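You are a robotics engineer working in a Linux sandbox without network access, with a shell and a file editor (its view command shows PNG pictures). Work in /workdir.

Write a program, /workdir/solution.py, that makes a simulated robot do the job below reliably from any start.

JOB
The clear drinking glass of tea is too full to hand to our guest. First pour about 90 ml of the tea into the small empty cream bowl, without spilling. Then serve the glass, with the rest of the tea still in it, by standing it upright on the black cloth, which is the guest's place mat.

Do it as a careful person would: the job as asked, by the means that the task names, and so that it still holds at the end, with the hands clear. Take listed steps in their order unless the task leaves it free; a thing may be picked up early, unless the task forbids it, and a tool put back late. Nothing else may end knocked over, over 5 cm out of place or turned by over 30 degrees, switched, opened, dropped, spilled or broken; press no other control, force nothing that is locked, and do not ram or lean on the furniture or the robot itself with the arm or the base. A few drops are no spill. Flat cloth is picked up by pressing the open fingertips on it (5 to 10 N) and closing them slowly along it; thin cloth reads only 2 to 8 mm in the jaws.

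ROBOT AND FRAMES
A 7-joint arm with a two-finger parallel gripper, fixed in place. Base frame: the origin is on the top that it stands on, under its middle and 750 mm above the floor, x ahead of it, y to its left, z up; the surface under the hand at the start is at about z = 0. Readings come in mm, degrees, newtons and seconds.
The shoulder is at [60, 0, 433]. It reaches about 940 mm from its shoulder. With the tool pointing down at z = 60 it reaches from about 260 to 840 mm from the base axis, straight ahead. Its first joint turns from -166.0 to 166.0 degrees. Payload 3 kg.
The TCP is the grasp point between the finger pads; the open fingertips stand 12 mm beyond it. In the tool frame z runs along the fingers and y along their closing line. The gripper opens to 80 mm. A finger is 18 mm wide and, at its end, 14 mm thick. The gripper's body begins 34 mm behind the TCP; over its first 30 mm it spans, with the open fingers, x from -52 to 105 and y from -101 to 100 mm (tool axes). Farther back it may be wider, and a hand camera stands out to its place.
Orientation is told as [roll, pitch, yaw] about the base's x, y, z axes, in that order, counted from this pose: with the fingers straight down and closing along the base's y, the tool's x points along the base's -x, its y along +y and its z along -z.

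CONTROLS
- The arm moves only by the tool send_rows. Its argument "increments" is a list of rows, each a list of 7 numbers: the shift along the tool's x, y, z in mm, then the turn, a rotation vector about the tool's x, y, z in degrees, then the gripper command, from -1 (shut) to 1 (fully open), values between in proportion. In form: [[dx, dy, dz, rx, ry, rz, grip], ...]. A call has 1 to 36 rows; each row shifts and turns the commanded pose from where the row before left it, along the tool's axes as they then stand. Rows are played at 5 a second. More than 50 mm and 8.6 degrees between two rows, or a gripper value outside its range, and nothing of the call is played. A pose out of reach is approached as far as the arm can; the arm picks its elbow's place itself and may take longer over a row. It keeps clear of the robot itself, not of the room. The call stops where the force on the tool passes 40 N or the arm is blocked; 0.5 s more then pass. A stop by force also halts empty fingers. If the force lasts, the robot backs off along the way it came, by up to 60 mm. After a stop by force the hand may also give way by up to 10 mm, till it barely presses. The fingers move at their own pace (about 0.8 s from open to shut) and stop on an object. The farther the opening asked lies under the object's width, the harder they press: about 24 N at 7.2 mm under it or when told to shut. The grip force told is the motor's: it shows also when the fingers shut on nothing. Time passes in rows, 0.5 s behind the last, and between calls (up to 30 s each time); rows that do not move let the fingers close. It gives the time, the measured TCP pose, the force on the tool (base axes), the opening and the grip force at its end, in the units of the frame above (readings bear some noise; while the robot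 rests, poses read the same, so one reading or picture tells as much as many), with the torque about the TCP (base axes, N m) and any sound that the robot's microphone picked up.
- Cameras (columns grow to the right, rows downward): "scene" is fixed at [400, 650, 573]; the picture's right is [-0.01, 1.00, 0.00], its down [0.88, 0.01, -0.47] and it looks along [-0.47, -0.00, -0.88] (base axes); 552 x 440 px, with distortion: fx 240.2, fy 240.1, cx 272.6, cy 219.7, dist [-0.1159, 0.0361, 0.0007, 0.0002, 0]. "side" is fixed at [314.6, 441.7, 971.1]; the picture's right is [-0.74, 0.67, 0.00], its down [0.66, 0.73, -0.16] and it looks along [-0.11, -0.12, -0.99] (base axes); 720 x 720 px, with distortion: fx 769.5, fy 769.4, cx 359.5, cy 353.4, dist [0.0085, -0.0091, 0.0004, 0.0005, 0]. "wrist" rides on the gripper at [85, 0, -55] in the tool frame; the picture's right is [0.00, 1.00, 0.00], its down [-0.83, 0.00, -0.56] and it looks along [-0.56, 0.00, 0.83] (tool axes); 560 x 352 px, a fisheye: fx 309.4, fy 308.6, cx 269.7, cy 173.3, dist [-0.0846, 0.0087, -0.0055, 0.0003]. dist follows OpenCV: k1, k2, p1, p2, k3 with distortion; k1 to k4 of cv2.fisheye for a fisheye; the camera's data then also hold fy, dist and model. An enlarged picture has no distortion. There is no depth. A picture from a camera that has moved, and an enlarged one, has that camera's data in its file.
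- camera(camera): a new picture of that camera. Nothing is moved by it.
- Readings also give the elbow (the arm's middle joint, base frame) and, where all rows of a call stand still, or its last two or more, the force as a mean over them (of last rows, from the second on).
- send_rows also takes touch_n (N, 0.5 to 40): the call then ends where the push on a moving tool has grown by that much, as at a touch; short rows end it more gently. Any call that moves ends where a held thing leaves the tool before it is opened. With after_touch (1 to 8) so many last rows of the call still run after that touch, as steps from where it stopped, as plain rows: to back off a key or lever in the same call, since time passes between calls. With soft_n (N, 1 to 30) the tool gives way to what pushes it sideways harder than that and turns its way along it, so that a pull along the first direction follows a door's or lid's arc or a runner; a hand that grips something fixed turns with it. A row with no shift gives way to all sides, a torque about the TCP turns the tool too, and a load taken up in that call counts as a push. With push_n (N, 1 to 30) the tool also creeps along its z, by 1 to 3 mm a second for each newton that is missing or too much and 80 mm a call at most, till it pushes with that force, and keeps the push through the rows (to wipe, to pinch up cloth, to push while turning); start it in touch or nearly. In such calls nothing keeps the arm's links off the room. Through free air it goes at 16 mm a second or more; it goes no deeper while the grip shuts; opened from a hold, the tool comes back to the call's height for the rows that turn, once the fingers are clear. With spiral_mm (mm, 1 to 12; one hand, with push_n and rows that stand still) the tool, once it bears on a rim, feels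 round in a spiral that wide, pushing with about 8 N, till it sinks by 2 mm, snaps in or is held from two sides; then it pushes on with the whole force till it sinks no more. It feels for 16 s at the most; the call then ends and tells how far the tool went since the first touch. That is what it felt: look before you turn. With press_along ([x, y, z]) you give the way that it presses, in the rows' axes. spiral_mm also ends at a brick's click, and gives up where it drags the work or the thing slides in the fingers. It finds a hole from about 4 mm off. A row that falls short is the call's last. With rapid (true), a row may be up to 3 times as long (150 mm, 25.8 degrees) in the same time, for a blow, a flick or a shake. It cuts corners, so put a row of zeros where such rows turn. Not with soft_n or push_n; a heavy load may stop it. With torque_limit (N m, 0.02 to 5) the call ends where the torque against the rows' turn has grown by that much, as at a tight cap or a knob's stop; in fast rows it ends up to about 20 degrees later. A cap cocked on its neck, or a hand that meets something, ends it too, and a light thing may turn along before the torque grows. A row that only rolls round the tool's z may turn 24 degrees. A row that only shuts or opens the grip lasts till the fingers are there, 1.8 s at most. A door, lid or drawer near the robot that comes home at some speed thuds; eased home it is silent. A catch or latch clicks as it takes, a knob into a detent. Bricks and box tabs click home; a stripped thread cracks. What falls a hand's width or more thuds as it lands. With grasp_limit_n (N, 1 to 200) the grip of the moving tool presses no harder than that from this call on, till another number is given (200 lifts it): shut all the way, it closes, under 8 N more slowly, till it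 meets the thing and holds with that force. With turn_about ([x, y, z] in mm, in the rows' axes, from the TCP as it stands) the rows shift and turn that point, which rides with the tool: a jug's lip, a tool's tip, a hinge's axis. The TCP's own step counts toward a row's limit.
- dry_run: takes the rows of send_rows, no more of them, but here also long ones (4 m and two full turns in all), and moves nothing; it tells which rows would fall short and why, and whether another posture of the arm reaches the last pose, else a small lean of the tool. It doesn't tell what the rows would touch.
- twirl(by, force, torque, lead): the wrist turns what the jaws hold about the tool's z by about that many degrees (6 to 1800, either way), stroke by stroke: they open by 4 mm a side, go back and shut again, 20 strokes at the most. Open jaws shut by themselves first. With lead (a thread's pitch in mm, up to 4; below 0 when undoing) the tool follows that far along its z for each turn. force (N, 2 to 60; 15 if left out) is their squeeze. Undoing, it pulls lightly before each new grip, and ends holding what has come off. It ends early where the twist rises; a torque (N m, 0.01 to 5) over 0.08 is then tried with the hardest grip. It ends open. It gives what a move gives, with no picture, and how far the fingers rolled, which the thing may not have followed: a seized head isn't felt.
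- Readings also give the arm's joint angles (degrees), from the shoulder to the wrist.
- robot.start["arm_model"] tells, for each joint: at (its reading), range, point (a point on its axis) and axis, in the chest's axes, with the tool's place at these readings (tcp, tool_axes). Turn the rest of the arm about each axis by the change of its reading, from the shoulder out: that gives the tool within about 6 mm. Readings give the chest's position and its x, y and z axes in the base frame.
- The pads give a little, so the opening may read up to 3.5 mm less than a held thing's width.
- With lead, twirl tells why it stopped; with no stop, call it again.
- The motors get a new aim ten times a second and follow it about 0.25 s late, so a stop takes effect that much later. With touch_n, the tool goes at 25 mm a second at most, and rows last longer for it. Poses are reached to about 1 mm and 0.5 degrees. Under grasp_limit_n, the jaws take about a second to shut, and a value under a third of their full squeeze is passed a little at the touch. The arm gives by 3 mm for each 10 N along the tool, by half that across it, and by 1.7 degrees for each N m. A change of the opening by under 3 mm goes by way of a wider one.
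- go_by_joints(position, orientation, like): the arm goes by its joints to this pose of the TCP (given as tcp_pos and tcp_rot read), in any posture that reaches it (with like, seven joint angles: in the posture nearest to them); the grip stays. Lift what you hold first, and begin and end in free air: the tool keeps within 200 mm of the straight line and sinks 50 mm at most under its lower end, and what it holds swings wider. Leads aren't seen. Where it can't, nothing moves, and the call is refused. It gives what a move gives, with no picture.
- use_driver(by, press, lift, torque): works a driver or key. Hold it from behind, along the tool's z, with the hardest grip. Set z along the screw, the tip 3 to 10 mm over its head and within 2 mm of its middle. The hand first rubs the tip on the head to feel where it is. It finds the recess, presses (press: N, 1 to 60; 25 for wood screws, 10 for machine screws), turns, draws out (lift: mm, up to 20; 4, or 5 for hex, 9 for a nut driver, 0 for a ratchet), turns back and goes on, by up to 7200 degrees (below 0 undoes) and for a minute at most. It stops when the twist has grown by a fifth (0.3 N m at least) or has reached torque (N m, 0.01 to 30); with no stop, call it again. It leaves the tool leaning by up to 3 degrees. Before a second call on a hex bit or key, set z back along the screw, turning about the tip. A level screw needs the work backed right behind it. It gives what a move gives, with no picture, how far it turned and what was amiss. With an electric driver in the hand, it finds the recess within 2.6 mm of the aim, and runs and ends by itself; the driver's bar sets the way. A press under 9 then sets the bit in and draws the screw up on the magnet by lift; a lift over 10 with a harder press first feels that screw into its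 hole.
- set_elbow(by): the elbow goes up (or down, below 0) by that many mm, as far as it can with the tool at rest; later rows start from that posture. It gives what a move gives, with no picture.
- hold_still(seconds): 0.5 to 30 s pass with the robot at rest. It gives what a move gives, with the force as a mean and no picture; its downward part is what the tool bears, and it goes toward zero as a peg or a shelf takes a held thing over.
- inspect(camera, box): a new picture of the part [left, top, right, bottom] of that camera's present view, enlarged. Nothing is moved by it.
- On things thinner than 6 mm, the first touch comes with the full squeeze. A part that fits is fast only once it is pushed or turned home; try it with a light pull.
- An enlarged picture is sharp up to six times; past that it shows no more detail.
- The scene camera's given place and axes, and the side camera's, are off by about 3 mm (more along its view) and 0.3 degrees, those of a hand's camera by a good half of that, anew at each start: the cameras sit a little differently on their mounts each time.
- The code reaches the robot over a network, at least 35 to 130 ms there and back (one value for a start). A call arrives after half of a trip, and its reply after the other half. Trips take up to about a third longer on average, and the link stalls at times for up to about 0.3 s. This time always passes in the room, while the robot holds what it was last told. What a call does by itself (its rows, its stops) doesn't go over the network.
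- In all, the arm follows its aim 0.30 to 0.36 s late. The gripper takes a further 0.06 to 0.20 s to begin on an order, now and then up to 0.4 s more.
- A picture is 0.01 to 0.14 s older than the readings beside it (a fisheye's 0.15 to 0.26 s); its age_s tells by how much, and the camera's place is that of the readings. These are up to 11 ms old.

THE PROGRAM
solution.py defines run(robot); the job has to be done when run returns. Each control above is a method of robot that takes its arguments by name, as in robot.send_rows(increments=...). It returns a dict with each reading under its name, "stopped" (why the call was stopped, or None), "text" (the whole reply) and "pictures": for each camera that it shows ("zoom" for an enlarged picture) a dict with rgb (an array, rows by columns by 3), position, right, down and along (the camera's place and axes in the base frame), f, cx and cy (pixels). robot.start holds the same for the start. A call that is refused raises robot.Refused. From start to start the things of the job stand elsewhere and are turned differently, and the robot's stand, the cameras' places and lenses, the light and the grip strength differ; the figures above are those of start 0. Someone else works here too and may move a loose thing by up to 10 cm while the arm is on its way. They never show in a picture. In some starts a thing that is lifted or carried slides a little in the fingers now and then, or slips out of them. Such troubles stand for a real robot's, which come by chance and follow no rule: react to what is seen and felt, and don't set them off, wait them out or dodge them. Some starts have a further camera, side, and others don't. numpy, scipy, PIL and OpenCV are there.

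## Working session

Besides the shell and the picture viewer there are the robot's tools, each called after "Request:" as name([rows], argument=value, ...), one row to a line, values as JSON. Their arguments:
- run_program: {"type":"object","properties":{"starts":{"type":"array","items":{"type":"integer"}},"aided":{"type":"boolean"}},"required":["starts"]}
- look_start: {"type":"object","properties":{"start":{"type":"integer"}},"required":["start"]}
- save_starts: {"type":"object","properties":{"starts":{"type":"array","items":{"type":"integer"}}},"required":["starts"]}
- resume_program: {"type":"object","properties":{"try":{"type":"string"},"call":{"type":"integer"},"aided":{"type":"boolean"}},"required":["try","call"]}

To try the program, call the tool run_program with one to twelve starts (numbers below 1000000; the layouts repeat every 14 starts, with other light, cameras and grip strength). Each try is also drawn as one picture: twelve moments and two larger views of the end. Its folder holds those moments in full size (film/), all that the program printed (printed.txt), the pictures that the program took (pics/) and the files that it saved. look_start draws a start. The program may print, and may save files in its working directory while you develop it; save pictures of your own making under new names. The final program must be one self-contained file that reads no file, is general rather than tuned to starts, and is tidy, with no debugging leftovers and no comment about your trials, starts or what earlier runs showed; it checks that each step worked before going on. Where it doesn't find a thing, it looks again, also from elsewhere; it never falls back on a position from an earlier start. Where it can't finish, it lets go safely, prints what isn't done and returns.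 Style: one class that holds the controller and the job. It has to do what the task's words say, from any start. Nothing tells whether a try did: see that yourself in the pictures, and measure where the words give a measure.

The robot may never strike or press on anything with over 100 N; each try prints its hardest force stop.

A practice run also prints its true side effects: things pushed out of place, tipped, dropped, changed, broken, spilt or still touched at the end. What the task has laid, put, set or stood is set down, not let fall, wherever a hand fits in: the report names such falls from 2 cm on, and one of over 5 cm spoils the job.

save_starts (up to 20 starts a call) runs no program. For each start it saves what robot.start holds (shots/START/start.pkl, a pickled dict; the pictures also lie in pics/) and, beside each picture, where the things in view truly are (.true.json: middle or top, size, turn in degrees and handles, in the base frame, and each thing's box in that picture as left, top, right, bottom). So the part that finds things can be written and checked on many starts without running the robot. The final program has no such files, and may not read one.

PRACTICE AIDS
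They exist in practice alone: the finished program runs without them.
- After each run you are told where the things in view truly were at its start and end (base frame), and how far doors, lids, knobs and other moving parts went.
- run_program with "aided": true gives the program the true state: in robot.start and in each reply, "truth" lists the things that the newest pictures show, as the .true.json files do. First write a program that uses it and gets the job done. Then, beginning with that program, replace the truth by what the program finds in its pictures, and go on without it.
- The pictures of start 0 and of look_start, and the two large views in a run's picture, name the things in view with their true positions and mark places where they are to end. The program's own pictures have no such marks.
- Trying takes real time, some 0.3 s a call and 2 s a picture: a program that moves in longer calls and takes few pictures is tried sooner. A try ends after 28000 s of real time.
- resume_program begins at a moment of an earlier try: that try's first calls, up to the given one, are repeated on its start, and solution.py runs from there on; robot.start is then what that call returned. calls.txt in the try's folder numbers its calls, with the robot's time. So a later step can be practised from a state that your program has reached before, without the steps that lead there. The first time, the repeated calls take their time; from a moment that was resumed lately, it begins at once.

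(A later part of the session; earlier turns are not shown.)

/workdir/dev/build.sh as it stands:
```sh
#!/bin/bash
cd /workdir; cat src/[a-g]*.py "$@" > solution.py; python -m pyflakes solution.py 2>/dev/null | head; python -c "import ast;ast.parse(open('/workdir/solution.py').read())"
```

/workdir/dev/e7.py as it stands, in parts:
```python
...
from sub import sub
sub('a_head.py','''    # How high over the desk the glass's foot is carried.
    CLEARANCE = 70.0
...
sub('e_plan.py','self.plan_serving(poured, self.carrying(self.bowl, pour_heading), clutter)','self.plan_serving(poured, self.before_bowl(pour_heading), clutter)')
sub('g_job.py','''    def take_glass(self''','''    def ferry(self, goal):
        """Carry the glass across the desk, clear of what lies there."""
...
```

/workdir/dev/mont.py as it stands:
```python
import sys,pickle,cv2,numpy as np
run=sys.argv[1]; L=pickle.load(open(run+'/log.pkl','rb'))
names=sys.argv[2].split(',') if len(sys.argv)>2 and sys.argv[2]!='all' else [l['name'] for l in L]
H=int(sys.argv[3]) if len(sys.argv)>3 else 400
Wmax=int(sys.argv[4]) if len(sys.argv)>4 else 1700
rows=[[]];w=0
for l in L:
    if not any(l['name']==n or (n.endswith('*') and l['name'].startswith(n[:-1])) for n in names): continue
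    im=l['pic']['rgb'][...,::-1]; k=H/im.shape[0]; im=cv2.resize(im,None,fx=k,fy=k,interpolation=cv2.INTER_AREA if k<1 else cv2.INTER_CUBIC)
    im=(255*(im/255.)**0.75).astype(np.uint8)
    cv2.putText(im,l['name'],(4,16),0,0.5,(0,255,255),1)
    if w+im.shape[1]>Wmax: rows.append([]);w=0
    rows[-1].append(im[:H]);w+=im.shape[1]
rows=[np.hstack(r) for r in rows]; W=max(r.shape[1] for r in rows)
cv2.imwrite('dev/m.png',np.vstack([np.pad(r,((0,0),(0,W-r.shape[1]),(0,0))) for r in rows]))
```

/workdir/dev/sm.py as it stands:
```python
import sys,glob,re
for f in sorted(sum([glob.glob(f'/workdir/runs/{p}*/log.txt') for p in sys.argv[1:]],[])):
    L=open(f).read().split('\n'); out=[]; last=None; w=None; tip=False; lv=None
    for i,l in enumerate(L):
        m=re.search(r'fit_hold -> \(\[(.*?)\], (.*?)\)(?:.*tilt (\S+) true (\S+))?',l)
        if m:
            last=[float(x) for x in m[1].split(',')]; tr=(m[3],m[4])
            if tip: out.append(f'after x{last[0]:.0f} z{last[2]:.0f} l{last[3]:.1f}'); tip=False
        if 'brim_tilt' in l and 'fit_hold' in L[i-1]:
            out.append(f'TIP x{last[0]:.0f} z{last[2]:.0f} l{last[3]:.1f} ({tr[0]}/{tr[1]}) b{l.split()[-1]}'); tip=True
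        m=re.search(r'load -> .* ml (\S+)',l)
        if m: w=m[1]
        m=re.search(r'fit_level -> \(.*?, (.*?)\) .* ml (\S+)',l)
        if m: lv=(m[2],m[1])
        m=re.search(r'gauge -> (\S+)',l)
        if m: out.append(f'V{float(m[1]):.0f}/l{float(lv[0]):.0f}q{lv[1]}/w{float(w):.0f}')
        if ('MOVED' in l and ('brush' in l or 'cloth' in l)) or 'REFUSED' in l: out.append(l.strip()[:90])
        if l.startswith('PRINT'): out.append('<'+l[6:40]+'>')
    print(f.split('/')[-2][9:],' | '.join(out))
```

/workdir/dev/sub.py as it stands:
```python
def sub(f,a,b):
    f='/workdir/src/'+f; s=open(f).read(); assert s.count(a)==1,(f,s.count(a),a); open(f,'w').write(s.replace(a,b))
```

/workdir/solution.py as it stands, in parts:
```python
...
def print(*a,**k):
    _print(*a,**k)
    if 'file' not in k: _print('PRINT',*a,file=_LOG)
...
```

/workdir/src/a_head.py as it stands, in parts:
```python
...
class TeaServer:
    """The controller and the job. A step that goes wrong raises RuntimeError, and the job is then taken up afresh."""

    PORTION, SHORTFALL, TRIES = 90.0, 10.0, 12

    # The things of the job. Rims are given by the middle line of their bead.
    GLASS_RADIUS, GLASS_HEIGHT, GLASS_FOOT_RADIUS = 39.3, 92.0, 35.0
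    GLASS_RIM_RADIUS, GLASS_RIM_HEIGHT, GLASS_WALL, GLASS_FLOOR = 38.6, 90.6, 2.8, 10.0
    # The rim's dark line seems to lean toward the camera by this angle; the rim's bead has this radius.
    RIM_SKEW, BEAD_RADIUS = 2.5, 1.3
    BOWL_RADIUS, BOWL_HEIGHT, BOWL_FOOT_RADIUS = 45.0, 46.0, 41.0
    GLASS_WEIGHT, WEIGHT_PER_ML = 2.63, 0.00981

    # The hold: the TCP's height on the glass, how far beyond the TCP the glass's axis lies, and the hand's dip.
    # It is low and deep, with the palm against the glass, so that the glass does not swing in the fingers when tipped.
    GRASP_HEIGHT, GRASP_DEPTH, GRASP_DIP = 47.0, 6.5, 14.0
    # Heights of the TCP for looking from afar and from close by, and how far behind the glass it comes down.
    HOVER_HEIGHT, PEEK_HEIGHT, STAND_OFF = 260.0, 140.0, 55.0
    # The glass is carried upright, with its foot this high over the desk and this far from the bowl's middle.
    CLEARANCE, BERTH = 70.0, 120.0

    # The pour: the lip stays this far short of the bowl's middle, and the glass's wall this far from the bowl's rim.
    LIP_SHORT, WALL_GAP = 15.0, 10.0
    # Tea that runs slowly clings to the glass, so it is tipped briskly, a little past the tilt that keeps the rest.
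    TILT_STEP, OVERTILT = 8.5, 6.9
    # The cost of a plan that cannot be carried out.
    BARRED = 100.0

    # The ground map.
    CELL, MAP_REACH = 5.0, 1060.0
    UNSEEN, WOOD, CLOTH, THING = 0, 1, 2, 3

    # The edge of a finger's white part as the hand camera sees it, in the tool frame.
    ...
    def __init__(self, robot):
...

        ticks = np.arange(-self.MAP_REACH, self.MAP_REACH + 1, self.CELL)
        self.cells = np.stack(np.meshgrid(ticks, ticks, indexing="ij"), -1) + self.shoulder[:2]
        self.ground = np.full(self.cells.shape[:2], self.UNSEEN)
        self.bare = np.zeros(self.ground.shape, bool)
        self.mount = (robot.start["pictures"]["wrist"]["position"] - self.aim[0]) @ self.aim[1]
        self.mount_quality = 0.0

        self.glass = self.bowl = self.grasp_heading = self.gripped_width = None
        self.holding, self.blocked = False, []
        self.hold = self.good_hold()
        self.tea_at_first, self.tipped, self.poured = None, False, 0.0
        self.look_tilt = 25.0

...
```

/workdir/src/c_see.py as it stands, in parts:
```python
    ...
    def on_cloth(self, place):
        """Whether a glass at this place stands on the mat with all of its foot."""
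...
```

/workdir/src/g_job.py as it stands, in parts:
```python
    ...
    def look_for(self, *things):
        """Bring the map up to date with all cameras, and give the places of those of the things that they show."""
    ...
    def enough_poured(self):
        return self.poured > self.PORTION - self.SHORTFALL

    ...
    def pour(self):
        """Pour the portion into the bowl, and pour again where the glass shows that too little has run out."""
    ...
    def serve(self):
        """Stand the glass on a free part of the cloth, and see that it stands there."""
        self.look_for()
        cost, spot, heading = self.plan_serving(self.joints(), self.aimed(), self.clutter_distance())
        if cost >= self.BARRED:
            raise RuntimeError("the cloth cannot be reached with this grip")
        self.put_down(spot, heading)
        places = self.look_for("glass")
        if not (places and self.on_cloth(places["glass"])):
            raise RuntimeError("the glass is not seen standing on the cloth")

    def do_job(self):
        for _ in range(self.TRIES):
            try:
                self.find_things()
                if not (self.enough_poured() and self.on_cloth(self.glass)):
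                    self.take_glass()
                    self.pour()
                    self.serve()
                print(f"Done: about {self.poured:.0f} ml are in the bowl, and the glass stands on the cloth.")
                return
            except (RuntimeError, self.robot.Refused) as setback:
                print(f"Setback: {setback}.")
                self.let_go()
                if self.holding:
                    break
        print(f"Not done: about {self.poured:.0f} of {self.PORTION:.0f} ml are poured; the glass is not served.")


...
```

Request:
run_program(starts=[169,150,13,144], aided=true)

```text
start 169: the program ran to its end; ended at 366 s after 190 calls; force stops 0; side effects: none; picture: runs/018_start169/film.png
truly, at the start (base frame, mm): brush water glass middle [313.0, 746.0, 46.0], turned 131.0 degrees; brush bowl middle [210.0, 363.0, 23.0], turned -134.0 degrees; work cloth middle [51.0, 500.0, 1.0]; pen case lid middle [-81.0, 500.0, 22.0], turned to -0.0 degrees (shut 0.0, open 115.0); pen case middle [-81.0, 500.0, 7.0], turned 45.0 degrees; eraser middle [-148.0, 543.0, 7.0], turned 63.0 degrees; open-fronted desk box middle [-164.0, 640.0, 32.0], turned 44.0 degrees; resin lamp switch middle [-4.0, 858.0, 77.0], slid to 0.0 (shut 0.0, open 12.0); mini memo pad middle [-166.0, 559.0, 6.0], turned 63.0 degrees; wide cloud washi tape middle [-229.0, 565.0, 79.0], turned 63.0 degrees; mini glue bottle middle [-173.0, 503.0, 11.0], turned -21.0 degrees
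truly, at the end (base frame, mm): brush water glass middle [103.0, 561.0, 47.0], turned -156.0 degrees; brush bowl middle [210.0, 363.0, 23.0], turned -134.0 degrees; work cloth middle [51.0, 500.0, 1.0]; pen case lid middle [-81.0, 500.0, 22.0], turned to -0.0 degrees (shut 0.0, open 115.0); pen case middle [-81.0, 500.0, 7.0], turned 45.0 degrees; sponge middle [187.0, 873.0, 16.0]
truly, parts that move: pen case lid turns from 0 (shut) to 115 (open) degrees: -0 at the start, -0 to -0 on the way, -0 at the end; resin lamp switch slides from 0 (shut) to 12 (open) mm: 0 at the start, 0 to 0 on the way, 0 at the end; resin lamp drawer slides from 0 (shut) to 105 (open) mm: 0 at the start, 0 to 0 on the way, 0 at the end
Setback: the glass is no longer where it was seen.
Setback: something is in the way of the glass as it comes down.
Setback: the glass is not seen standing on the cloth.
Done: about 88 ml are in the bowl, and the glass stands on the cloth.

start 150: the program ran to its end; ended at 352 s after 184 calls; force stops 0; side effects: none; picture: runs/018_start150/film.png
truly, at the start (base frame, mm): brush water glass middle [206.0, 750.0, 46.0], turned 118.0 degrees; brush bowl middle [378.0, 474.0, 23.0], turned 133.0 degrees; work cloth middle [51.0, 500.0, 1.0]; wash washi tape middle [-250.0, 446.0, 73.0], turned -123.0 degrees; blossom washi tape middle [-270.0, 450.0, 83.0], turned 53.0 degrees; narrow dotted washi tape middle [-241.0, 454.0, 63.0], turned 76.0 degrees; wide garden washi tape middle [-258.0, 542.0, 88.0], turned 25.0 degrees; wide cloud washi tape middle [-229.0, 565.0, 79.0], turned 63.0 degrees; pen case lid middle [-81.0, 500.0, 22.0], turned to -0.0 degrees (shut 0.0, open 115.0); glitter washi tape middle [-261.0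, 431.0, 69.0], turned -23.0 degrees; wide leaf washi tape middle [-246.0, 481.0, 57.0], turned 55.0 degrees; wide moss washi tape middle [-239.0, 525.0, 59.0], turned 40.0 degrees; rosy sticker pack middle [-196.0, 353.0, 39.0], turned 0.0 degrees; narrow plain washi tape middle [-244.0, 498.0, 48.0], turned 2.0 degrees; landscape sticker pack middle [-203.0, 351.0, 38.0], turned 0.0 degrees; pen case middle [-81.0, 500.0, 7.0], turned 45.0 degrees
truly, at the end (base frame, mm): brush water glass middle [61.0, 458.0, 47.0], turned 161.0 degrees; brush bowl middle [378.0, 474.0, 23.0], turned 133.0 degrees; work cloth middle [51.0, 500.0, 1.0]; pen case lid middle [-81.0, 500.0, 22.0], turned to -0.0 degrees (shut 0.0, open 115.0); pen case middle [-81.0, 500.0, 7.0], turned 45.0 degrees; rosy sticker pack middle [-196.0, 353.0, 39.0], turned 0.0 degrees; pebble sticker pack middle [-198.0, 335.0, 33.0], turned 0.0 degrees; landscape sticker pack middle [-203.0, 351.0, 38.0], turned 0.0 degrees; eraser middle [-148.0, 543.0, 7.0], turned 63.0 degrees
truly, parts that move: pen case lid turns from 0 (shut) to 115 (open) degrees: -0 at the start, -0 to -0 on the way, -0 at the end; resin lamp switch slides from 0 (shut) to 12 (open) mm: 0 at the start, 0 to 0 on the way, 0 at the end; resin lamp drawer slides from 0 (shut) to 105 (open) mm: 0 at the start, 0 to 0 on the way, 0 at the end
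Setback: the glass is no longer where it was seen.
Setback: something is in the way of the glass as it comes down.
Setback: the glass is not seen standing on the cloth.
Done: about 94 ml are in the bowl, and the glass stands on the cloth.

start 13: the program ran to its end; ended at 350 s after 182 calls; force stops 0; side effects: none; picture: runs/018_start13/film.png
truly, at the start (base frame, mm): brush water glass middle [825.0, -412.0, 46.0], turned -78.0 degrees; brush bowl middle [448.0, -491.0, 23.0], turned 146.0 degrees; work cloth middle [500.0, -121.0, 1.0]; pen case lid middle [500.0, 11.0, 22.0], turned to -0.0 degrees (shut 0.0, open 115.0); pen case middle [500.0, 11.0, 7.0], turned -45.0 degrees
truly, at the end (base frame, mm): brush water glass middle [477.0, -141.0, 47.0], turned -45.0 degrees; brush bowl middle [448.0, -491.0, 23.0], turned 146.0 degrees; work cloth middle [500.0, -121.0, 1.0]; pen case lid middle [498.0, 9.0, 22.0], turned to -0.0 degrees (shut 0.0, open 115.0); pen case middle [498.0, 10.0, 7.0], turned -43.0 degrees; rosy sticker pack middle [353.0, 125.0, 39.0], turned -90.0 degrees; pebble sticker pack middle [335.0, 127.0, 33.0], turned -90.0 degrees; landscape sticker pack middle [351.0, 133.0, 38.0], turned -90.0 degrees; bunny sticker book middle [357.0, 144.0, 29.0], turned -90.0 degrees; checked sticker pack middle [294.0, 139.0, 27.0], turned -90.0 degrees; bear sticker book middle [335.0, 144.0, 27.0], turned -90.0 degrees; toadstool sticker book middle [318.0, 144.0, 26.0], turned -90.0 degrees; memo flag pack middle [435.0, 118.0, 1.0], turned -116.0 degrees; star sticker book middle [301.0, 144.0, 25.0], turned -90.0 degrees; vine sticker pack middle [370.0, 154.0, 35.0], turned -90.0 degrees; eraser middle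 [543.0, 78.0, 7.0], turned -27.0 degrees
truly, parts that move: pen case lid turns from 0 (shut) to 115 (open) degrees: -0 at the start, -0 to -0 on the way, -0 at the end; resin lamp switch slides from 0 (shut) to 12 (open) mm: 0 at the start, 0 to 0 on the way, 0 at the end; resin lamp drawer slides from 0 (shut) to 105 (open) mm: 0 at the start, 0 to 0 on the way, 0 at the end
Setback: the hand cannot get round the glass where it stands.
Setback: something is in the way of the glass as it comes down.
Setback: the glass is not seen standing on the cloth.
Done: about 86 ml are in the bowl, and the glass stands on the cloth.

start 144: the program ran to its end; ended at 349 s after 189 calls; force stops 0; side effects: none; picture: runs/018_start144/film.png
truly, at the start (base frame, mm): brush water glass middle [288.0, 715.0, 46.0], turned -140.0 degrees; brush bowl middle [256.0, 400.0, 23.0], turned 143.0 degrees; work cloth middle [51.0, 500.0, 1.0]
truly, at the end (base frame, mm): brush water glass middle [120.0, 540.0, 47.0], turned -121.0 degrees; brush bowl middle [256.0, 400.0, 23.0], turned 143.0 degrees; work cloth middle [51.0, 500.0, 1.0]; pen case lid middle [-81.0, 500.0, 22.0], turned to -0.0 degrees (shut 0.0, open 115.0); pen case middle [-81.0, 500.0, 7.0], turned 45.0 degrees; rosy sticker pack middle [-196.0, 353.0, 39.0], turned 0.0 degrees; landscape sticker pack middle [-203.0, 351.0, 38.0], turned 0.0 degrees; pebble sticker pack middle [-198.0, 335.0, 33.0], turned 0.0 degrees; eraser middle [-148.0, 543.0, 7.0], turned 63.0 degrees; mini glue bottle middle [-173.0, 503.0, 11.0], turned -21.0 degrees; memo flag pack middle [-189.0, 435.0, 1.0], turned -26.0 degrees; narrow dotted washi tape middle [-241.0, 454.0, 63.0], turned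 76.0 degrees; bunny sticker book middle [-215.0, 357.0, 29.0], turned 0.0 degrees; wash washi tape middle [-250.0, 446.0, 73.0], turned -123.0 degrees; vine sticker pack middle [-224.0, 370.0, 35.0], turned 0.0 degrees; memo block middle [-188.0, 483.0, 3.0], turned -29.0 degrees
truly, parts that move: pen case lid turns from 0 (shut) to 115 (open) degrees: -0 at the start, -0 to -0 on the way, -0 at the end; resin lamp drawer slides from 0 (shut) to 105 (open) mm: 0 at the start, 0 to 0 on the way, 0 at the end; resin lamp switch slides from 0 (shut) to 12 (open) mm: 0 at the start, 0 to 0 on the way, 0 at the end
Setback: the glass is no longer where it was seen.
Setback: something is in the way of the glass as it comes down.
Setback: the glass is not seen standing on the cloth.
Done: about 86 ml are in the bowl, and the glass stands on the cloth.
```

```bash
cd /workdir; python dev/sm.py 018 | cut -c1-400; for s in 13 150; do grep -v "MOVED" runs/018_start$s/log.txt | grep -n "INJECT\|fit_bowl\|PRINT\|plan_serv\|stopped" | cut -c1-190; echo; done
```

```text
13 <Setback: the hand cannot get round> | V187/l187q0.85/w196 | TIP x44 z-0 l-14.9 (25.1/26) b58.07 | after x44 z3 l-19.7 | V103/l103q0.97/w89 | <Setback: something is in the way o> | V101/l101q0.97/w101 | <Setback: the glass is not seen sta> | V101/l101q0.96/w99 | <Done: about 86 ml are in the bowl,>
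144 <Setback: the glass is no longer wh> | V190/l190q0.89/w186 | TIP x46 z-2 l-14.5 (24.9/25) b57.42 | after x45 z-2 l-15.0 | V102/l102q0.93/w96 | <Setback: something is in the way o> | V103/l103q0.94/w96 | <Setback: the glass is not seen sta> | V104/l104q0.95/w101 | <Done: about 86 ml are in the bowl,>
150 <Setback: the glass is no longer wh> | V192/l192q0.85/w184 | TIP x45 z-1 l-14.3 (24.8/26) b57.09 | after x45 z0 l-13.4 | V98/l98q0.89/w95 | <Setback: something is in the way o> | V98/l98q0.87/w87 | <Setback: the glass is not seen sta> | V98/l98q0.87/w95 | <Done: about 94 ml are in the bowl,>
169 <Setback: the glass is no longer wh> | V190/l190q0.77/w188 | TIP x44 z-2 l-15.2 (25.0/26) b57.46 | after x43 z-2 l-15.4 | V101/l101q0.89/w105 | <Setback: something is in the way o> | V102/l102q0.90/w102 | <Setback: the glass is not seen sta> | V102/l102q0.91/w98 | <Done: about 88 ml are in the bowl,>
2:    #5 fit_bowl -> ([445.0, -495.5], 0.99)  err [-3.0, -4.5]
6:    #11 fit_bowl -> ([445.0, -495.5], 0.99)  err [-3.0, -4.5]
8:INJECT glass [ 861.27200587 -442.39411249]
9:PRINT Setback: the hand cannot get round the glass where it stands.
14:    #19 fit_bowl -> ([447.1, -489.7], 1.00)  err [-0.9, 1.3]
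21:    #28 fit_bowl -> ([447.1, -489.7], 1.00)  err [-0.9, 1.3]
23:INJECT bowl [ 400.68512052 -476.1704048 ]
51:    #49 fit_bowl -> ([402.1, -470.3], 0.15)  err [-45.9, 20.7]
54:    #55 fit_bowl -> ([377.1, -449.6], 0.09)  err [-70.9, 41.4]
55:    #56 fit_bowl -> ([401.5, -503.6], 0.09)  err [-46.5, -12.6]
56:    #57 fit_bowl -> ([445.0, -495.5], 0.99)  err [-3.0, -4.5]
64:    #62 fit_bowl -> ([449.5, -491.4], 1.00)  err [1.5, -0.4]
67:    #64 fit_bowl -> ([448.8, -491.0], 1.00)  err [0.8, 0.0]
81:    #75 plan_serving -> (0.36, [480.1, -139.9], 31.57) 
82:INJECT pen [542.42640687 -31.42640687]
86:[79 674s] send_9 t145.2 stopped in row 9: the force on the tool changed by as much a [527.3, -40.5, 76.1] q [-22, 45, -1, 138, 126, 80, -2] F [0.5, -0.3, -2.0] w 74.5 25.8 
88:[81 688s] send_23 t147.6 stopped in row 4: the force on the tool changed by as much a [526.4, -40.0, 76.6] q [-22, 45, -1, 138, 126, 80, -3] F [-0.3, 0.6, -1.6] w 74.5 26.5 
89:[82 694s] send_23 t149.0 stopped in row 4: the force on the tool changed by as much a [526.8, -39.7, 76.1] q [-22, 46, -1, 138, 126, 80, -2] F [-0.6, 0.1, 0.5] w 74.5 26.8 
90:[83 702s] send_23 t150.3 stopped in row 3: the force on the tool changed by as much a [526.2, -40.2, 76.3] q [-23, 46, -1, 138, 126, 80, -2] F [-0.1, -0.1, -3.4] w 74.5 26.0 
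94:PRINT Setback: something is in the way of the glass as it comes down.
101:[93 783s] send_24 t171.4 stopped in row 16: the force on the tool changed by as much  [809.8, -409.8, 57.1] q [-33, 90, 2, 43, 144, 44, 24] F [1.1, 0.0, -2.8] w 74.6 27.4 
107:    #102 fit_bowl -> ([445.0, -495.4], 0.99)  err [-3.0, -4.4]
111:    #108 fit_bowl -> ([447.2, -489.7], 1.00)  err [-0.8, 1.3]
135:    #127 plan_serving -> (0.32, [480.1, -139.9], 31.57) 
136:INJECT off cloth [ 822.02  -411.501]
139:[130 946s] send_18 t249.2 stopped in row 15: the force on the tool changed by as much  [811.1, -410.0, 46.2] q [-31, 93, 4, 34, 132, 29, 34] F [0.2, 0.4, -2.8] w 73.8 29.4 
147:PRINT Setback: the glass is not seen standing on the cloth.
149:    #143 fit_bowl -> ([445.0, -495.4], 0.99)  err [-3.0, -4.4]
153:    #149 fit_bowl -> ([447.2, -489.7], 1.00)  err [-0.8, 1.3]
166:[159 1074s] send_7 t301.3 stopped in row 7: the force on the tool changed by as much a [812.9, -411.7, 46.7] q [-28, 95, -4, 30, 145, 26, 32] F [-0.4, -0.2, 0.0] w 79.8 0.1 
177:    #168 plan_serving -> (0.33, [480.1, -139.9], 31.57) 
183:[174 1190s] send_21 t339.0 stopped in row 16: the force on the tool changed by as much  [468.5, -146.6, 51.7] q [-67, 54, 19, 132, 95, 64, -6] F [-0.2, 0.4, -3.0] w 74.1 26.5 
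191:PRINT Done: about 86 ml are in the bowl, and the glass stands on the cloth.

2:    #5 fit_bowl -> ([380.1, 471.6], 0.97)  err [2.1, -2.4]
6:    #11 fit_bowl -> ([379.3, 473.6], 0.98)  err [1.3, -0.4]
8:INJECT glass [217.56303148 818.16512527]
13:PRINT Setback: the glass is no longer where it was seen.
17:    #21 fit_bowl -> ([379.8, 471.6], 0.96)  err [1.8, -2.4]
24:    #30 fit_bowl -> ([379.8, 471.6], 0.96)  err [1.8, -2.4]
26:INJECT bowl [400.42976264 385.68744447]
54:    #51 fit_bowl -> ([378.5, 406.1], 0.07)  err [0.5, -67.9]
57:    #57 fit_bowl -> ([395.2, 374.6], 0.10)  err [17.2, -99.4]
58:    #58 fit_bowl -> ([372.4, 392.3], 0.14)  err [-5.6, -81.7]
59:    #59 fit_bowl -> ([379.9, 471.6], 0.96)  err [1.9, -2.4]
67:    #64 fit_bowl -> ([377.6, 475.7], 1.00)  err [-0.4, 1.7]
70:    #66 fit_bowl -> ([377.8, 476.1], 1.00)  err [-0.2, 2.1]
84:    #77 plan_serving -> (0.30, [60.1, 480.0], 140.00) 
85:INJECT pen [-38.57359313 542.42640687]
89:[81 688s] send_10 t160.0 stopped in row 10: the force on the tool changed by as much  [-30.7, 536.1, 72.4] q [98, 50, -12, 126, 128, 80, 10] F [-0.3, 1.4, -2.3] w 75.0 42.9 
91:[83 699s] send_21 t162.2 stopped in row 4: the force on the tool changed by as much a [-30.7, 536.2, 72.5] q [97, 50, -12, 126, 128, 80, 10] F [0.0, -0.8, -2.5] w 75.0 42.7 
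92:[84 704s] send_21 t163.5 stopped in row 4: the force on the tool changed by as much a [-30.4, 535.6, 72.5] q [97, 50, -12, 126, 128, 80, 10] F [0.8, 0.0, -2.6] w 75.0 43.0 
93:[85 735s] send_21 t164.9 stopped in row 4: the force on the tool changed by as much a [-30.5, 535.7, 72.7] q [97, 50, -12, 126, 128, 80, 9] F [-0.9, 0.6, -2.6] w 75.0 43.3 
97:PRINT Setback: something is in the way of the glass as it comes down.
104:[95 787s] send_19 t183.3 stopped in row 15: the force on the tool changed by as much  [207.0, 740.7, 47.6] q [86, 70, -15, 84, 150, 59, 26] F [-0.3, 0.4, -3.0] w 75.0 43.1 
110:    #104 fit_bowl -> ([380.0, 471.6], 0.93)  err [2.0, -2.4]
114:    #110 fit_bowl -> ([379.8, 471.6], 0.95)  err [1.8, -2.4]
138:    #129 plan_serving -> (0.39, [80.1, 500.0], 127.71) 
139:INJECT off cloth [204.805 748.308]
142:[132 944s] send_19 t257.5 stopped in row 16: the force on the tool changed by as much  [207.2, 737.5, 47.9] q [73, 68, 1, 84, 141, 53, 17] F [0.9, 0.4, -2.4] w 74.3 41.8 
150:PRINT Setback: the glass is not seen standing on the cloth.
152:    #145 fit_bowl -> ([379.9, 471.6], 0.96)  err [1.9, -2.4]
156:    #151 fit_bowl -> ([379.9, 471.6], 0.95)  err [1.9, -2.4]
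180:    #170 plan_serving -> (0.44, [60.1, 460.0], 140.00) 
186:[176 1170s] send_19 t342.4 stopped in row 15: the force on the tool changed by as much  [67.4, 451.6, 48.2] q [70, 50, -2, 131, 108, 77, -1] F [-0.2, 0.1, -2.0] w 74.5 43.8 
194:PRINT Done: about 94 ml are in the bowl, and the glass stands on the cloth.
```

```bash
cd /workdir; python - <<'E'
import sys; sys.path.insert(0,'dev')
from sub import sub
sub('a_head.py','TILT_STEP, OVERTILT = 8.5, 6.9','TILT_STEP, OVERTILT = 8.5, 7.1')
sub('a_head.py','''    PORTION, SHORTFALL, TRIES = 90.0, 10.0, 12
''','''    # The millilitres to pour, the shortfall that calls for a second pour, and how often the job is taken up.
    PORTION, SHORTFALL, TRIES = 90.0, 10.0, 12
''')
sub('a_head.py','''    # The rim's dark line seems to lean toward the camera by this angle; the rim's bead has this radius.
    RIM_SKEW, BEAD_RADIUS = 2.5, 1.3
    BOWL_RADIUS, BOWL_HEIGHT, BOWL_FOOT_RADIUS = 45.0, 46.0, 41.0
    GLASS_WEIGHT, WEIGHT_PER_ML = 2.63, 0.00981
''','''    GLASS_WEIGHT, WEIGHT_PER_ML = 2.63, 0.00981
    BOWL_RADIUS, BOWL_HEIGHT, BOWL_FOOT_RADIUS = 45.0, 46.0, 41.0
    # The rim's dark line seems to lean toward the camera by this angle; the rim's bead has this radius.
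    RIM_SKEW, BEAD_RADIUS = 2.5, 1.3
''')
E
dev/build.sh; python - <<'E'
import re,ast
s=open('/workdir/solution.py').read()
t=ast.parse(s); c=[n for n in t.body if isinstance(n,ast.ClassDef)][0]
for n in c.body:
    if isinstance(n,ast.FunctionDef):
        k=len(re.findall(r'\.'+n.name+r'\b',s))
        if k==0 and n.name!='__init__': print('unused',n.name)
        if not ast.get_docstring(n): print('nodoc',n.name,end='; ')
    if isinstance(n,ast.Assign):
        for x in ast.walk(n.targets[0]):
            if isinstance(x,ast.Name) and len(re.findall(r'\b'+x.id+r'\b',s))<2: print('unused const',x.id)
print(); print(len(s.split('\n')), max(map(len,s.split('\n'))))
print(re.findall(r'truth|open\(|pickle|start \d|debug',s))
E
sed -n '/handling the glass/,$p' solution.py | sed -n '60,125p'
```

```text
nodoc __init__; nodoc unit; nodoc at_height; nodoc ahead; nodoc pose; nodoc joints; nodoc inside; nodoc sample; nodoc disc; nodoc like_cream; nodoc like_tea; nodoc grid; nodoc on_map; nodoc through; nodoc carrying; nodoc set_grip; nodoc look; nodoc move; nodoc in_fingers; nodoc carry; nodoc enough_poured; nodoc do_job; 
1118 120
[]
            self.glass = place[:2]
        self.glide(self.beside(self.glass, heading, self.GRASP_DEPTH, self.GRASP_HEIGHT), 25, **feel)
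        if (self.glass - self.pose()[0][:2]) @ self.ahead(heading)[:2] > self.GRASP_DEPTH + 5:
            raise RuntimeError("the fingers met something before they were round the glass")

        self.set_grip(-1.0)
        self.holding, self.gripped_width = True, self.now["width"]
        self.check_hold()
        self.carry(self.carrying(self.glass, heading), 50)
        self.check_firm()

    def put_down(self, place, heading):
        """Stand the glass at a place, let go when the desk bears it, and take the hand away."""
        if np.linalg.norm(self.aimed()[:2] - place) > 30:
            self.ferry(self.carrying(place, heading))
        self.glide(self.standing(place, heading, 22.0), 40, touch_n=4.0)
        self.check_hold()
        lowest = self.standing(place, heading, 0.0)
        lowest[2] = self.GRASP_HEIGHT - 7
        for _ in range(3):
            self.glide(lowest, 12, touch_n=2.0)
            if self.foot_height() < 6:
                break
        else:
            self.check_hold()
            if self.foot_height() > 12:
                self.blocked.append(place)
                self.carry(self.aimed() + [0, 0, 30, 0, 0], 40)
                raise RuntimeError("something is in the way of the glass as it comes down")
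        self.glass = place
        self.withdraw()

    def withdraw(self):
        """Open the hand, draw it back from the glass at the height of its narrow part, and raise it."""
        if self.grip < 1:
            self.set_grip(1.0)
        *position, heading, dip = self.aimed()
        height = position[2]
        if self.holding:
            height = min(height, max(self.held_rim(self.hold)[0][2] - 25, self.GRASP_HEIGHT))
        self.holding, self.hold = False, self.good_hold()
        if height < self.HOVER_HEIGHT - 20:
            self.glide(self.beside(position, heading, 6.0, height, dip), 40)
            self.glide(self.beside(position, heading, 50.0, height, dip), 40)
            self.glide(self.aloft(position, heading))

    def let_go(self):
        """After a setback: stand a held glass back where it was taken from, and bring the hand into free air."""
        for _ in range(3):
            self.holding = self.holding and self.in_fingers()
            if self.holding and any(np.array_equal(self.glass, place) for place in self.blocked):
                self.glass = self.parking()
            try:
                return self.put_down(self.glass, self.grasp_heading) if self.holding else self.withdraw()
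            except (RuntimeError, self.robot.Refused) as setback:
                print(f"Setback while letting go: {setback}.")

    # ------------------------------------------------------------------ the job

    def enough_poured(self):
        return self.poured > self.PORTION - self.SHORTFALL

    def gauge(self):
        """How much tea the held glass has in it: by its level where the weight bears that out, else by the weight."""
        for seconds in (10, 30):
            by_weight = (self.load(seconds) - self.GLASS_WEIGHT) / self.WEIGHT_PER_ML
```

```bash
cd /workdir; python - <<'E'
import sys; sys.path.insert(0,'dev')
from sub import sub
sub('a_head.py','self.glass = self.bowl = self.grasp_heading = self.gripped_width = None','self.glass = self.bowl = self.spot = self.grasp_heading = self.gripped_width = None')
sub('g_job.py','''    def gauge(self):
''','''    def served(self, place):
        """Whether a glass at this place stands on the cloth, where the hand has set it down after the pour."""
        return self.spot is not None and np.linalg.norm(place - self.spot) < 25 and self.on_cloth(place)

    def gauge(self):
''')
sub('g_job.py','''        places = self.look_for("glass")
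        if not (places and self.on_cloth(places["glass"])):
''','''        self.spot = spot
        places = self.look_for("glass")
        if not (places and self.served(places["glass"])):
''')
sub('g_job.py','''    def do_job(self):
''','''    def do_job(self):
        """Take the glass, pour and serve; after a setback let go, look again and do what is still to be done."""
''')
sub('g_job.py','''                if not (self.enough_poured() and self.on_cloth(self.glass)):
''','''                if not self.served(self.glass):
''')
sub('g_job.py','''                if self.holding:
                    break
''','''                if self.holding:
                    print("The glass cannot be set down safely, so the hand keeps hold of it.")
                    break
''')
E
cp dev/wrap.py dev/wrap_inj.py; cat >> dev/wrap_inj.py <<'E'

_serve=TeaServer.serve; _S={'s':0}
def serve2(s):
    old=s.glass; _serve(s); _S['s']+=1
    if _S['s']==1:
        s.spot=None; s.glass=old; raise RuntimeError('INJECT regrasp from the cloth')
TeaServer.serve=serve2
NOSIDE=True
E
dev/build.sh dev/wrap_inj.py
```

```text
(no output)
```

Request:
run_program(starts=[155,153,146], aided=true)

```text
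start 155: the program ran to its end; ended at 497 s after 262 calls; force stops 0; side effects: none; picture: runs/019_start155/film.png
truly, at the start (base frame, mm): brush water glass middle [313.0, 746.0, 46.0], turned 131.0 degrees; brush bowl middle [210.0, 363.0, 23.0], turned -134.0 degrees; work cloth middle [51.0, 500.0, 1.0]
truly, at the end (base frame, mm): brush water glass middle [103.0, 557.0, 47.0], turned -148.0 degrees; brush bowl middle [210.0, 363.0, 23.0], turned -134.0 degrees; work cloth middle [51.0, 500.0, 1.0]; pen case lid middle [-81.0, 500.0, 22.0], turned to -0.0 degrees (shut 0.0, open 115.0); pen case middle [-81.0, 500.0, 7.0], turned 45.0 degrees; rosy sticker pack middle [-196.0, 353.0, 39.0], turned 0.0 degrees; landscape sticker pack middle [-203.0, 351.0, 38.0], turned 0.0 degrees; pebble sticker pack middle [-198.0, 335.0, 33.0], turned 0.0 degrees; bunny sticker book middle [-215.0, 357.0, 29.0], turned 0.0 degrees; vine sticker pack middle [-224.0, 370.0, 35.0], turned 0.0 degrees; toadstool sticker book middle [-214.0, 318.0, 26.0], turned 0.0 degrees; checked sticker pack middle [-210.0, 294.0, 27.0], turned 0.0 degrees; memo flag pack middle [-189.0, 435.0, 1.0], turned -26.0 degrees; bunny sticker pack middle [-224.0, 318.0, 34.0], turned 0.0 degrees; narrow dotted washi tape middle [-241.0, 454.0, 63.0], turned 76.0 degrees; wash washi tape middle [-250.0, 446.0, 73.0], turned -123.0 degrees
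truly, parts that move: resin lamp switch slides from 0 (shut) to 12 (open) mm: 0 at the start, 0 to 0 on the way, 0 at the end; resin lamp drawer slides from 0 (shut) to 105 (open) mm: 0 at the start, 0 to 0 on the way, 0 at the end; pen case lid turns from 0 (shut) to 115 (open) degrees: -0 at the start, -0 to -0 on the way, -0 at the end
Setback: INJECT regrasp from the cloth.
Setback: the glass is no longer where it was seen.
Setback: the glass is no longer where it was seen.
Setback: the glass is no longer where it was seen.
Setback: the glass is no longer where it was seen.
Setback: the glass is no longer where it was seen.
Setback: the glass is no longer where it was seen.
Setback: the glass is no longer where it was seen.
Setback: the glass is no longer where it was seen.
Setback: the glass is no longer where it was seen.
Setback: the glass is no longer where it was seen.
Setback: the glass is no longer where it was seen.
Not done: about 95 of 90 ml are poured; the glass is not served.

start 153: the program ran to its end; ended at 344 s after 178 calls; force stops 0; side effects: none; picture: runs/019_start153/film.png
truly, at the start (base frame, mm): brush water glass middle [825.0, -412.0, 46.0], turned -78.0 degrees; brush bowl middle [448.0, -491.0, 23.0], turned 146.0 degrees; work cloth middle [500.0, -121.0, 1.0]
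truly, at the end (base frame, mm): brush water glass middle [519.0, -142.0, 47.0], turned 10.0 degrees; brush bowl middle [448.0, -491.0, 23.0], turned 146.0 degrees; work cloth middle [500.0, -121.0, 1.0]; pen case lid middle [500.0, 11.0, 22.0], turned to -0.0 degrees (shut 0.0, open 115.0); pen case middle [500.0, 11.0, 7.0], turned -45.0 degrees; rosy sticker pack middle [353.0, 125.0, 39.0], turned -90.0 degrees; eraser middle [543.0, 78.0, 7.0], turned -27.0 degrees; landscape sticker pack middle [351.0, 133.0, 38.0], turned -90.0 degrees; pebble sticker pack middle [335.0, 127.0, 33.0], turned -90.0 degrees; mini glue bottle middle [503.0, 103.0, 11.0], turned -111.0 degrees; memo flag pack middle [435.0, 118.0, 1.0], turned -116.0 degrees; bunny sticker book middle [357.0, 144.0, 29.0], turned -90.0 degrees; memo block middle [483.0, 118.0, 3.0], turned -119.0 degrees; vine sticker pack middle [370.0, 154.0, 35.0], turned -90.0 degrees; mini memo pad middle [559.0, 95.0, 6.0], turned -27.0 degrees; toadstool sticker book middle [318.0, 144.0, 26.0], turned -90.0 degrees
truly, parts that move: resin lamp switch slides from 0 (shut) to 12 (open) mm: 0 at the start, 0 to 0 on the way, 0 at the end; resin lamp drawer slides from 0 (shut) to 105 (open) mm: 0 at the start, 0 to 0 on the way, 0 at the end; pen case lid turns from 0 (shut) to 115 (open) degrees: -0 at the start, -0 to -0 on the way, -0 at the end
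Setback: the hand was stopped in row 16: the held thing left the tool; the commanded pose is now the measured one.
Setback: the glass has slid too far in the fingers.
Setback: INJECT regrasp from the cloth.
Done: about 83 ml are in the bowl, and the glass stands on the cloth.

start 146: the program ran to its end; ended at 200 s after 99 calls; force stops 0; side effects: none; picture: runs/019_start146/film.png
truly, at the start (base frame, mm): brush water glass middle [339.0, 773.0, 46.0], turned 161.0 degrees; brush bowl middle [300.0, 393.0, 23.0], turned 129.0 degrees; work cloth middle [51.0, 500.0, 1.0]; pen case lid middle [-81.0, 500.0, 22.0], turned to -0.0 degrees (shut 0.0, open 115.0)
truly, at the end (base frame, mm): brush water glass middle [101.0, 580.0, 47.0], turned -124.0 degrees; brush bowl middle [300.0, 393.0, 23.0], turned 129.0 degrees; work cloth middle [51.0, 500.0, 1.0]; pen case lid middle [-81.0, 500.0, 22.0], turned to -0.0 degrees (shut 0.0, open 115.0); sponge middle [188.0, 873.0, 16.0]; pen case middle [-81.0, 500.0, 7.0], turned 45.0 degrees; resin lamp switch middle [-4.0, 858.0, 77.0], slid to 0.0 (shut 0.0, open 12.0)
truly, parts that move: pen case lid turns from 0 (shut) to 115 (open) degrees: -0 at the start, -0 to -0 on the way, -0 at the end; resin lamp switch slides from 0 (shut) to 12 (open) mm: 0 at the start, 0 to 0 on the way, 0 at the end; resin lamp drawer slides from 0 (shut) to 105 (open) mm: 0 at the start, 0 to 0 on the way, 0 at the end
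Setback: INJECT regrasp from the cloth.
Done: about 94 ml are in the bowl, and the glass stands on the cloth.
```

```bash
cd /workdir; for s in 155 146 153; do echo == $s; grep -v "MOVED" runs/019_start$s/log.txt | sed -n '/INJECT/,$p' | grep "fit_glass\|PRINT\|plan_post\|fit_hold\|fit_mount" | cut -c1-150 | head -24; done
```

```text
== 155
PRINT Setback: INJECT regrasp from the cloth.
    #75 fit_glass -> ([291.6, 727.6, 90.6], 0.06)  err [188.6, 170.6]
    #76 fit_glass -> ([106.0, 558.3, 88.4], 0.55)  err [3.0, 1.3]
    #81 fit_glass -> ([291.5, 727.6, 90.7], 0.06)  err [188.5, 170.6]
    #82 fit_glass -> ([304.2, 759.7, 90.7], 0.07)  err [201.2, 202.7]
    #83 fit_glass -> ([106.0, 558.3, 88.1], 0.52)  err [3.0, 1.3]
    #84 plan_posture -> (70.29, [93.7, -3.5, 3.3, 162.2, -146.0, 46.4, -12.8]) 
    #86 fit_mount -> ([83.7, 2.0, -54.7], 0.92) 
    #87 fit_glass -> ([101.5, 557.3, 90.6], 0.51)  err [-1.5, 0.3]
    #89 fit_glass -> ([102.2, 556.9, 92.0], 0.20)  err [-0.8, -0.1]
PRINT Setback: the glass is no longer where it was seen.
    #95 fit_glass -> ([106.0, 558.2, 88.0], 0.53)  err [3.0, 1.2]
    #100 fit_glass -> ([106.0, 558.2, 88.0], 0.53)  err [3.0, 1.2]
    #101 plan_posture -> (70.29, [93.7, -3.5, 3.3, 162.2, -146.0, 46.4, -12.8]) 
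    #103 fit_mount -> ([83.7, 1.9, -54.8], 0.92) 
    #104 fit_glass -> ([101.5, 556.8, 90.7], 0.51)  err [-1.5, -0.2]
    #106 fit_glass -> ([102.3, 557.1, 91.9], 0.21)  err [-0.7, 0.1]
PRINT Setback: the glass is no longer where it was seen.
    #112 fit_glass -> ([106.1, 558.2, 88.3], 0.53)  err [3.1, 1.2]
    #117 fit_glass -> ([106.1, 558.2, 88.3], 0.54)  err [3.1, 1.2]
    #118 plan_posture -> (70.28, [93.7, -3.5, 3.3, 162.2, -146.0, 46.4, -12.8]) 
    #120 fit_mount -> ([83.8, 2.0, -54.7], 0.92) 
    #121 fit_glass -> ([101.4, 557.2, 90.7], 0.52)  err [-1.6, 0.2]
    #123 fit_glass -> ([102.4, 557.5, 91.3], 0.22)  err [-0.6, 0.5]
== 146
PRINT Setback: INJECT regrasp from the cloth.
    #58 fit_glass -> ([355.2, 790.1, 90.6], 0.06)  err [292.2, 292.1]
    #59 fit_glass -> ([352.0, 791.0, 90.5], 0.06)  err [289.0, 293.0]
    #60 fit_glass -> ([62.2, 499.5, 89.9], 0.54)  err [-0.8, 1.5]
    #65 fit_glass -> ([355.2, 790.1, 90.6], 0.06)  err [292.2, 292.1]
    #66 fit_glass -> ([351.3, 799.8, 90.8], 0.09)  err [288.3, 301.8]
    #67 fit_glass -> ([62.2, 499.1, 88.1], 0.52)  err [-0.8, 1.1]
    #68 plan_posture -> (129.74, [74.3, 0.2, -17.3, 158.6, 96.4, 60.6, 23.4]) 
    #70 fit_mount -> ([83.6, 1.0, -55.9], 0.94) 
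    #71 fit_glass -> ([62.4, 499.3, 89.9], 0.54)  err [-0.6, 1.3]
    #73 fit_glass -> ([62.0, 498.9, 90.4], 0.40)  err [-1.0, 0.9]
    #75 fit_glass -> ([62.1, 498.6, 92.4], 0.46)  err [-0.9, 0.6]
    #77 fit_glass -> ([62.1, 497.1, 92.4], 0.37)  err [-0.9, -0.9]
    #80 fit_hold -> ([43.7, -0.1, -0.3, -15.4], 0.70)  err [-0.3, -0.3, 3.0] tilt 1.6 true 0
    #82 fit_hold -> ([43.6, -0.2, -0.3, -15.4], 0.76)  err [-0.3, -0.5, 3.0] tilt 0.1 true 2
    #84 fit_hold -> ([43.6, -0.1, -0.3, -15.3], 0.76)  err [-0.4, -0.6, 3.1] tilt 0.1 true 2
    #89 fit_hold -> ([43.8, 0.3, -0.4, -15.0], 0.79)  err [-0.0, 0.6, 2.2] tilt 0.5 true 2
    #91 fit_hold -> ([43.6, 0.2, -0.4, -15.3], 0.81)  err [-0.4, 0.0, 2.9] tilt 0.3 true 1
    #99 fit_glass -> ([94.2, 577.5, 92.2], 0.57)  err [-6.8, -2.5]
PRINT Done: about 94 ml are in the bowl, and the glass stands on the cloth.
== 153
PRINT Setback: INJECT regrasp from the cloth.
    #122 fit_glass -> ([669.8, -513.5, 90.6], 0.07)  err [247.8, -471.5]
    #123 fit_glass -> ([441.4, -507.4, 90.9], 0.19)  err [19.5, -465.4]
    #128 fit_glass -> ([664.6, -507.1, 90.6], 0.08)  err [242.6, -465.1]
    #129 fit_glass -> ([704.9, -521.9, 90.5], 0.09)  err [282.9, -479.9]
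    #130 fit_glass -> ([441.5, -507.5, 90.6], 0.22)  err [19.5, -465.5]
    #131 fit_glass -> ([296.1, 869.4, 90.3], 0.19)  err [-125.9, 911.4]
    #136 fit_glass -> ([664.6, -507.1, 90.6], 0.07)  err [242.6, -465.1]
    #137 fit_glass -> ([705.8, -488.7, 91.0], 0.08)  err [283.8, -446.7]
    #138 fit_glass -> ([441.6, -507.5, 90.7], 0.21)  err [19.6, -465.5]
    #139 fit_glass -> ([402.8, -470.8, 86.9], 0.17)  err [-19.2, -428.8]
    #140 fit_glass -> ([296.1, 869.1, 90.4], 0.19)  err [-125.9, 911.1]
    #145 fit_glass -> ([669.7, -513.5, 90.6], 0.07)  err [247.7, -471.5]
    #146 fit_glass -> ([420.3, -43.5, 92.9], 0.34)  err [-1.7, -1.5]
    #147 plan_posture -> (68.09, [12.5, 24.7, -66.8, 142.7, 63.1, 97.3, 12.8]) 
    #149 fit_mount -> ([87.3, 2.2, -57.0], 0.95) 
    #150 fit_glass -> ([421.8, -41.2, 89.2], 0.64)  err [-0.2, 0.8]
    #152 fit_glass -> ([422.1, -42.4, 90.7], 0.54)  err [0.1, -0.4]
    #154 fit_glass -> ([422.1, -41.6, 92.5], 0.52)  err [0.1, 0.4]
    #156 fit_glass -> ([421.7, -42.6, 92.5], 0.50)  err [-0.3, -0.6]
    #159 fit_hold -> ([44.9, -0.1, -0.5, -14.8], 0.79)  err [-0.4, 0.0, 2.8] tilt 0.8 true 0
    #161 fit_hold -> ([45.2, 0.0, -0.4, -14.8], 0.88)  err [-0.5, -0.3, 2.9] tilt 0.2 true 1
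    #163 fit_hold -> ([45.2, 0.0, -0.4, -14.8], 0.88)  err [-0.1, -0.2, 2.9] tilt 0.2 true 1
    #168 fit_hold -> ([46.5, -0.3, 1.1, -12.1], 0.78)  err [0.4, -0.4, 1.3] tilt 2.8 true 2
```

```bash
cd /workdir; python dev/mont.py runs/019_start155 '86__wrist,87_*,89__wrist' 380 1700; cp dev/m.png dev/ma.png;  python dev/mont.py runs/019_start153 '120_*,121_*,126_*,127_*,146_*' 380 1700; python - <<'E'
import cv2,numpy as np
a,b=cv2.imread('/workdir/dev/ma.png'),cv2.imread('/workdir/dev/m.png'); W=max(a.shape[1],b.shape[1])
cv2.imwrite('/workdir/dev/m.png',np.vstack([np.pad(x,((0,0),(0,W-x.shape[1]),(0,0))) for x in(a,b)]))
E
grep -v MOVED runs/019_start153/log.txt | sed -n '/#105/,/INJECT/p' | cut -c1-160
```

```text
    #105 look_for -> {} 
    #105 plan_serving -> (2.24, [420.1, -39.9], 73.66) 
[106 546s] send_5 t226.6  [494.3, -317.0, 118.0] q [-14, 52, -2, 104, -66, 83, -23] F [0.0, -0.4, -3.6] w 74.0 33.0 
[107 557s] send_21 t231.6  [477.9, -168.0, 118.4] q [-24, 64, 1, 76, 2, 116, 2] F [0.3, -0.1, -4.1] w 74.0 32.8 
[108 568s] send_21 t236.5  [420.1, -48.5, 118.4] q [-41, 38, 5, 137, 68, 75, 5] F [1.0, -0.1, -4.3] w 74.0 33.4 
    #109 fit_hold -> ([44.0, 0.1, 4.0, -10.5], 0.70)  err [-0.7, -0.2, 3.0] tilt 3.2 true 4
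[110 580s] send_9 t240.7  [419.8, -50.2, 71.7] q [-42, 49, 4, 131, 67, 76, 2] F [0.6, 0.4, -3.0] w 74.0 33.0 
    #111 fit_hold -> ([43.7, 0.2, 4.0, -10.7], 0.67)  err [-0.3, 0.7, 2.7] tilt 0.5 true 1
[112 599s] send_20 t245.9 stopped in row 16: the force on the tool changed by as much  [419.6, -50.2, 48.8] q [-42, 53, 4, 128, 67, 76, 1] F [0.2, 0.7, -2.9] w 
[113 604s] send_1 t247.5  [419.6, -50.3, 48.8] q [-42, 53, 4, 128, 67, 76, 1] F [0.5, 0.5, 0.8] w 79.9 0.0 
[114 608s] send_2 t248.7  [417.6, -56.4, 48.8] q [-42, 53, 4, 127, 66, 76, 1] F [0.2, -0.1, 0.0] w 79.9 0.0 
[115 617s] send_9 t251.2  [405.1, -98.4, 48.7] q [-45, 54, 1, 124, 62, 80, 2] F [0.4, 0.0, 0.4] w 79.9 0.1 
[116 623s] send_12 t254.4  [378.2, -185.3, 259.6] q [-44, 13, -9, 139, 49, 84, 21] F [-0.5, -0.8, -0.7] w 79.9 0.0 
    #119 fit_glass -> ([421.7, -41.5, 89.5], 0.65)  err [-0.3, 0.5]
    #119 look_for glass -> {glass:[421.7, -41.5]} 
    #119 on_cloth -> True 
PRINT Setback: INJECT regrasp from the cloth.
```

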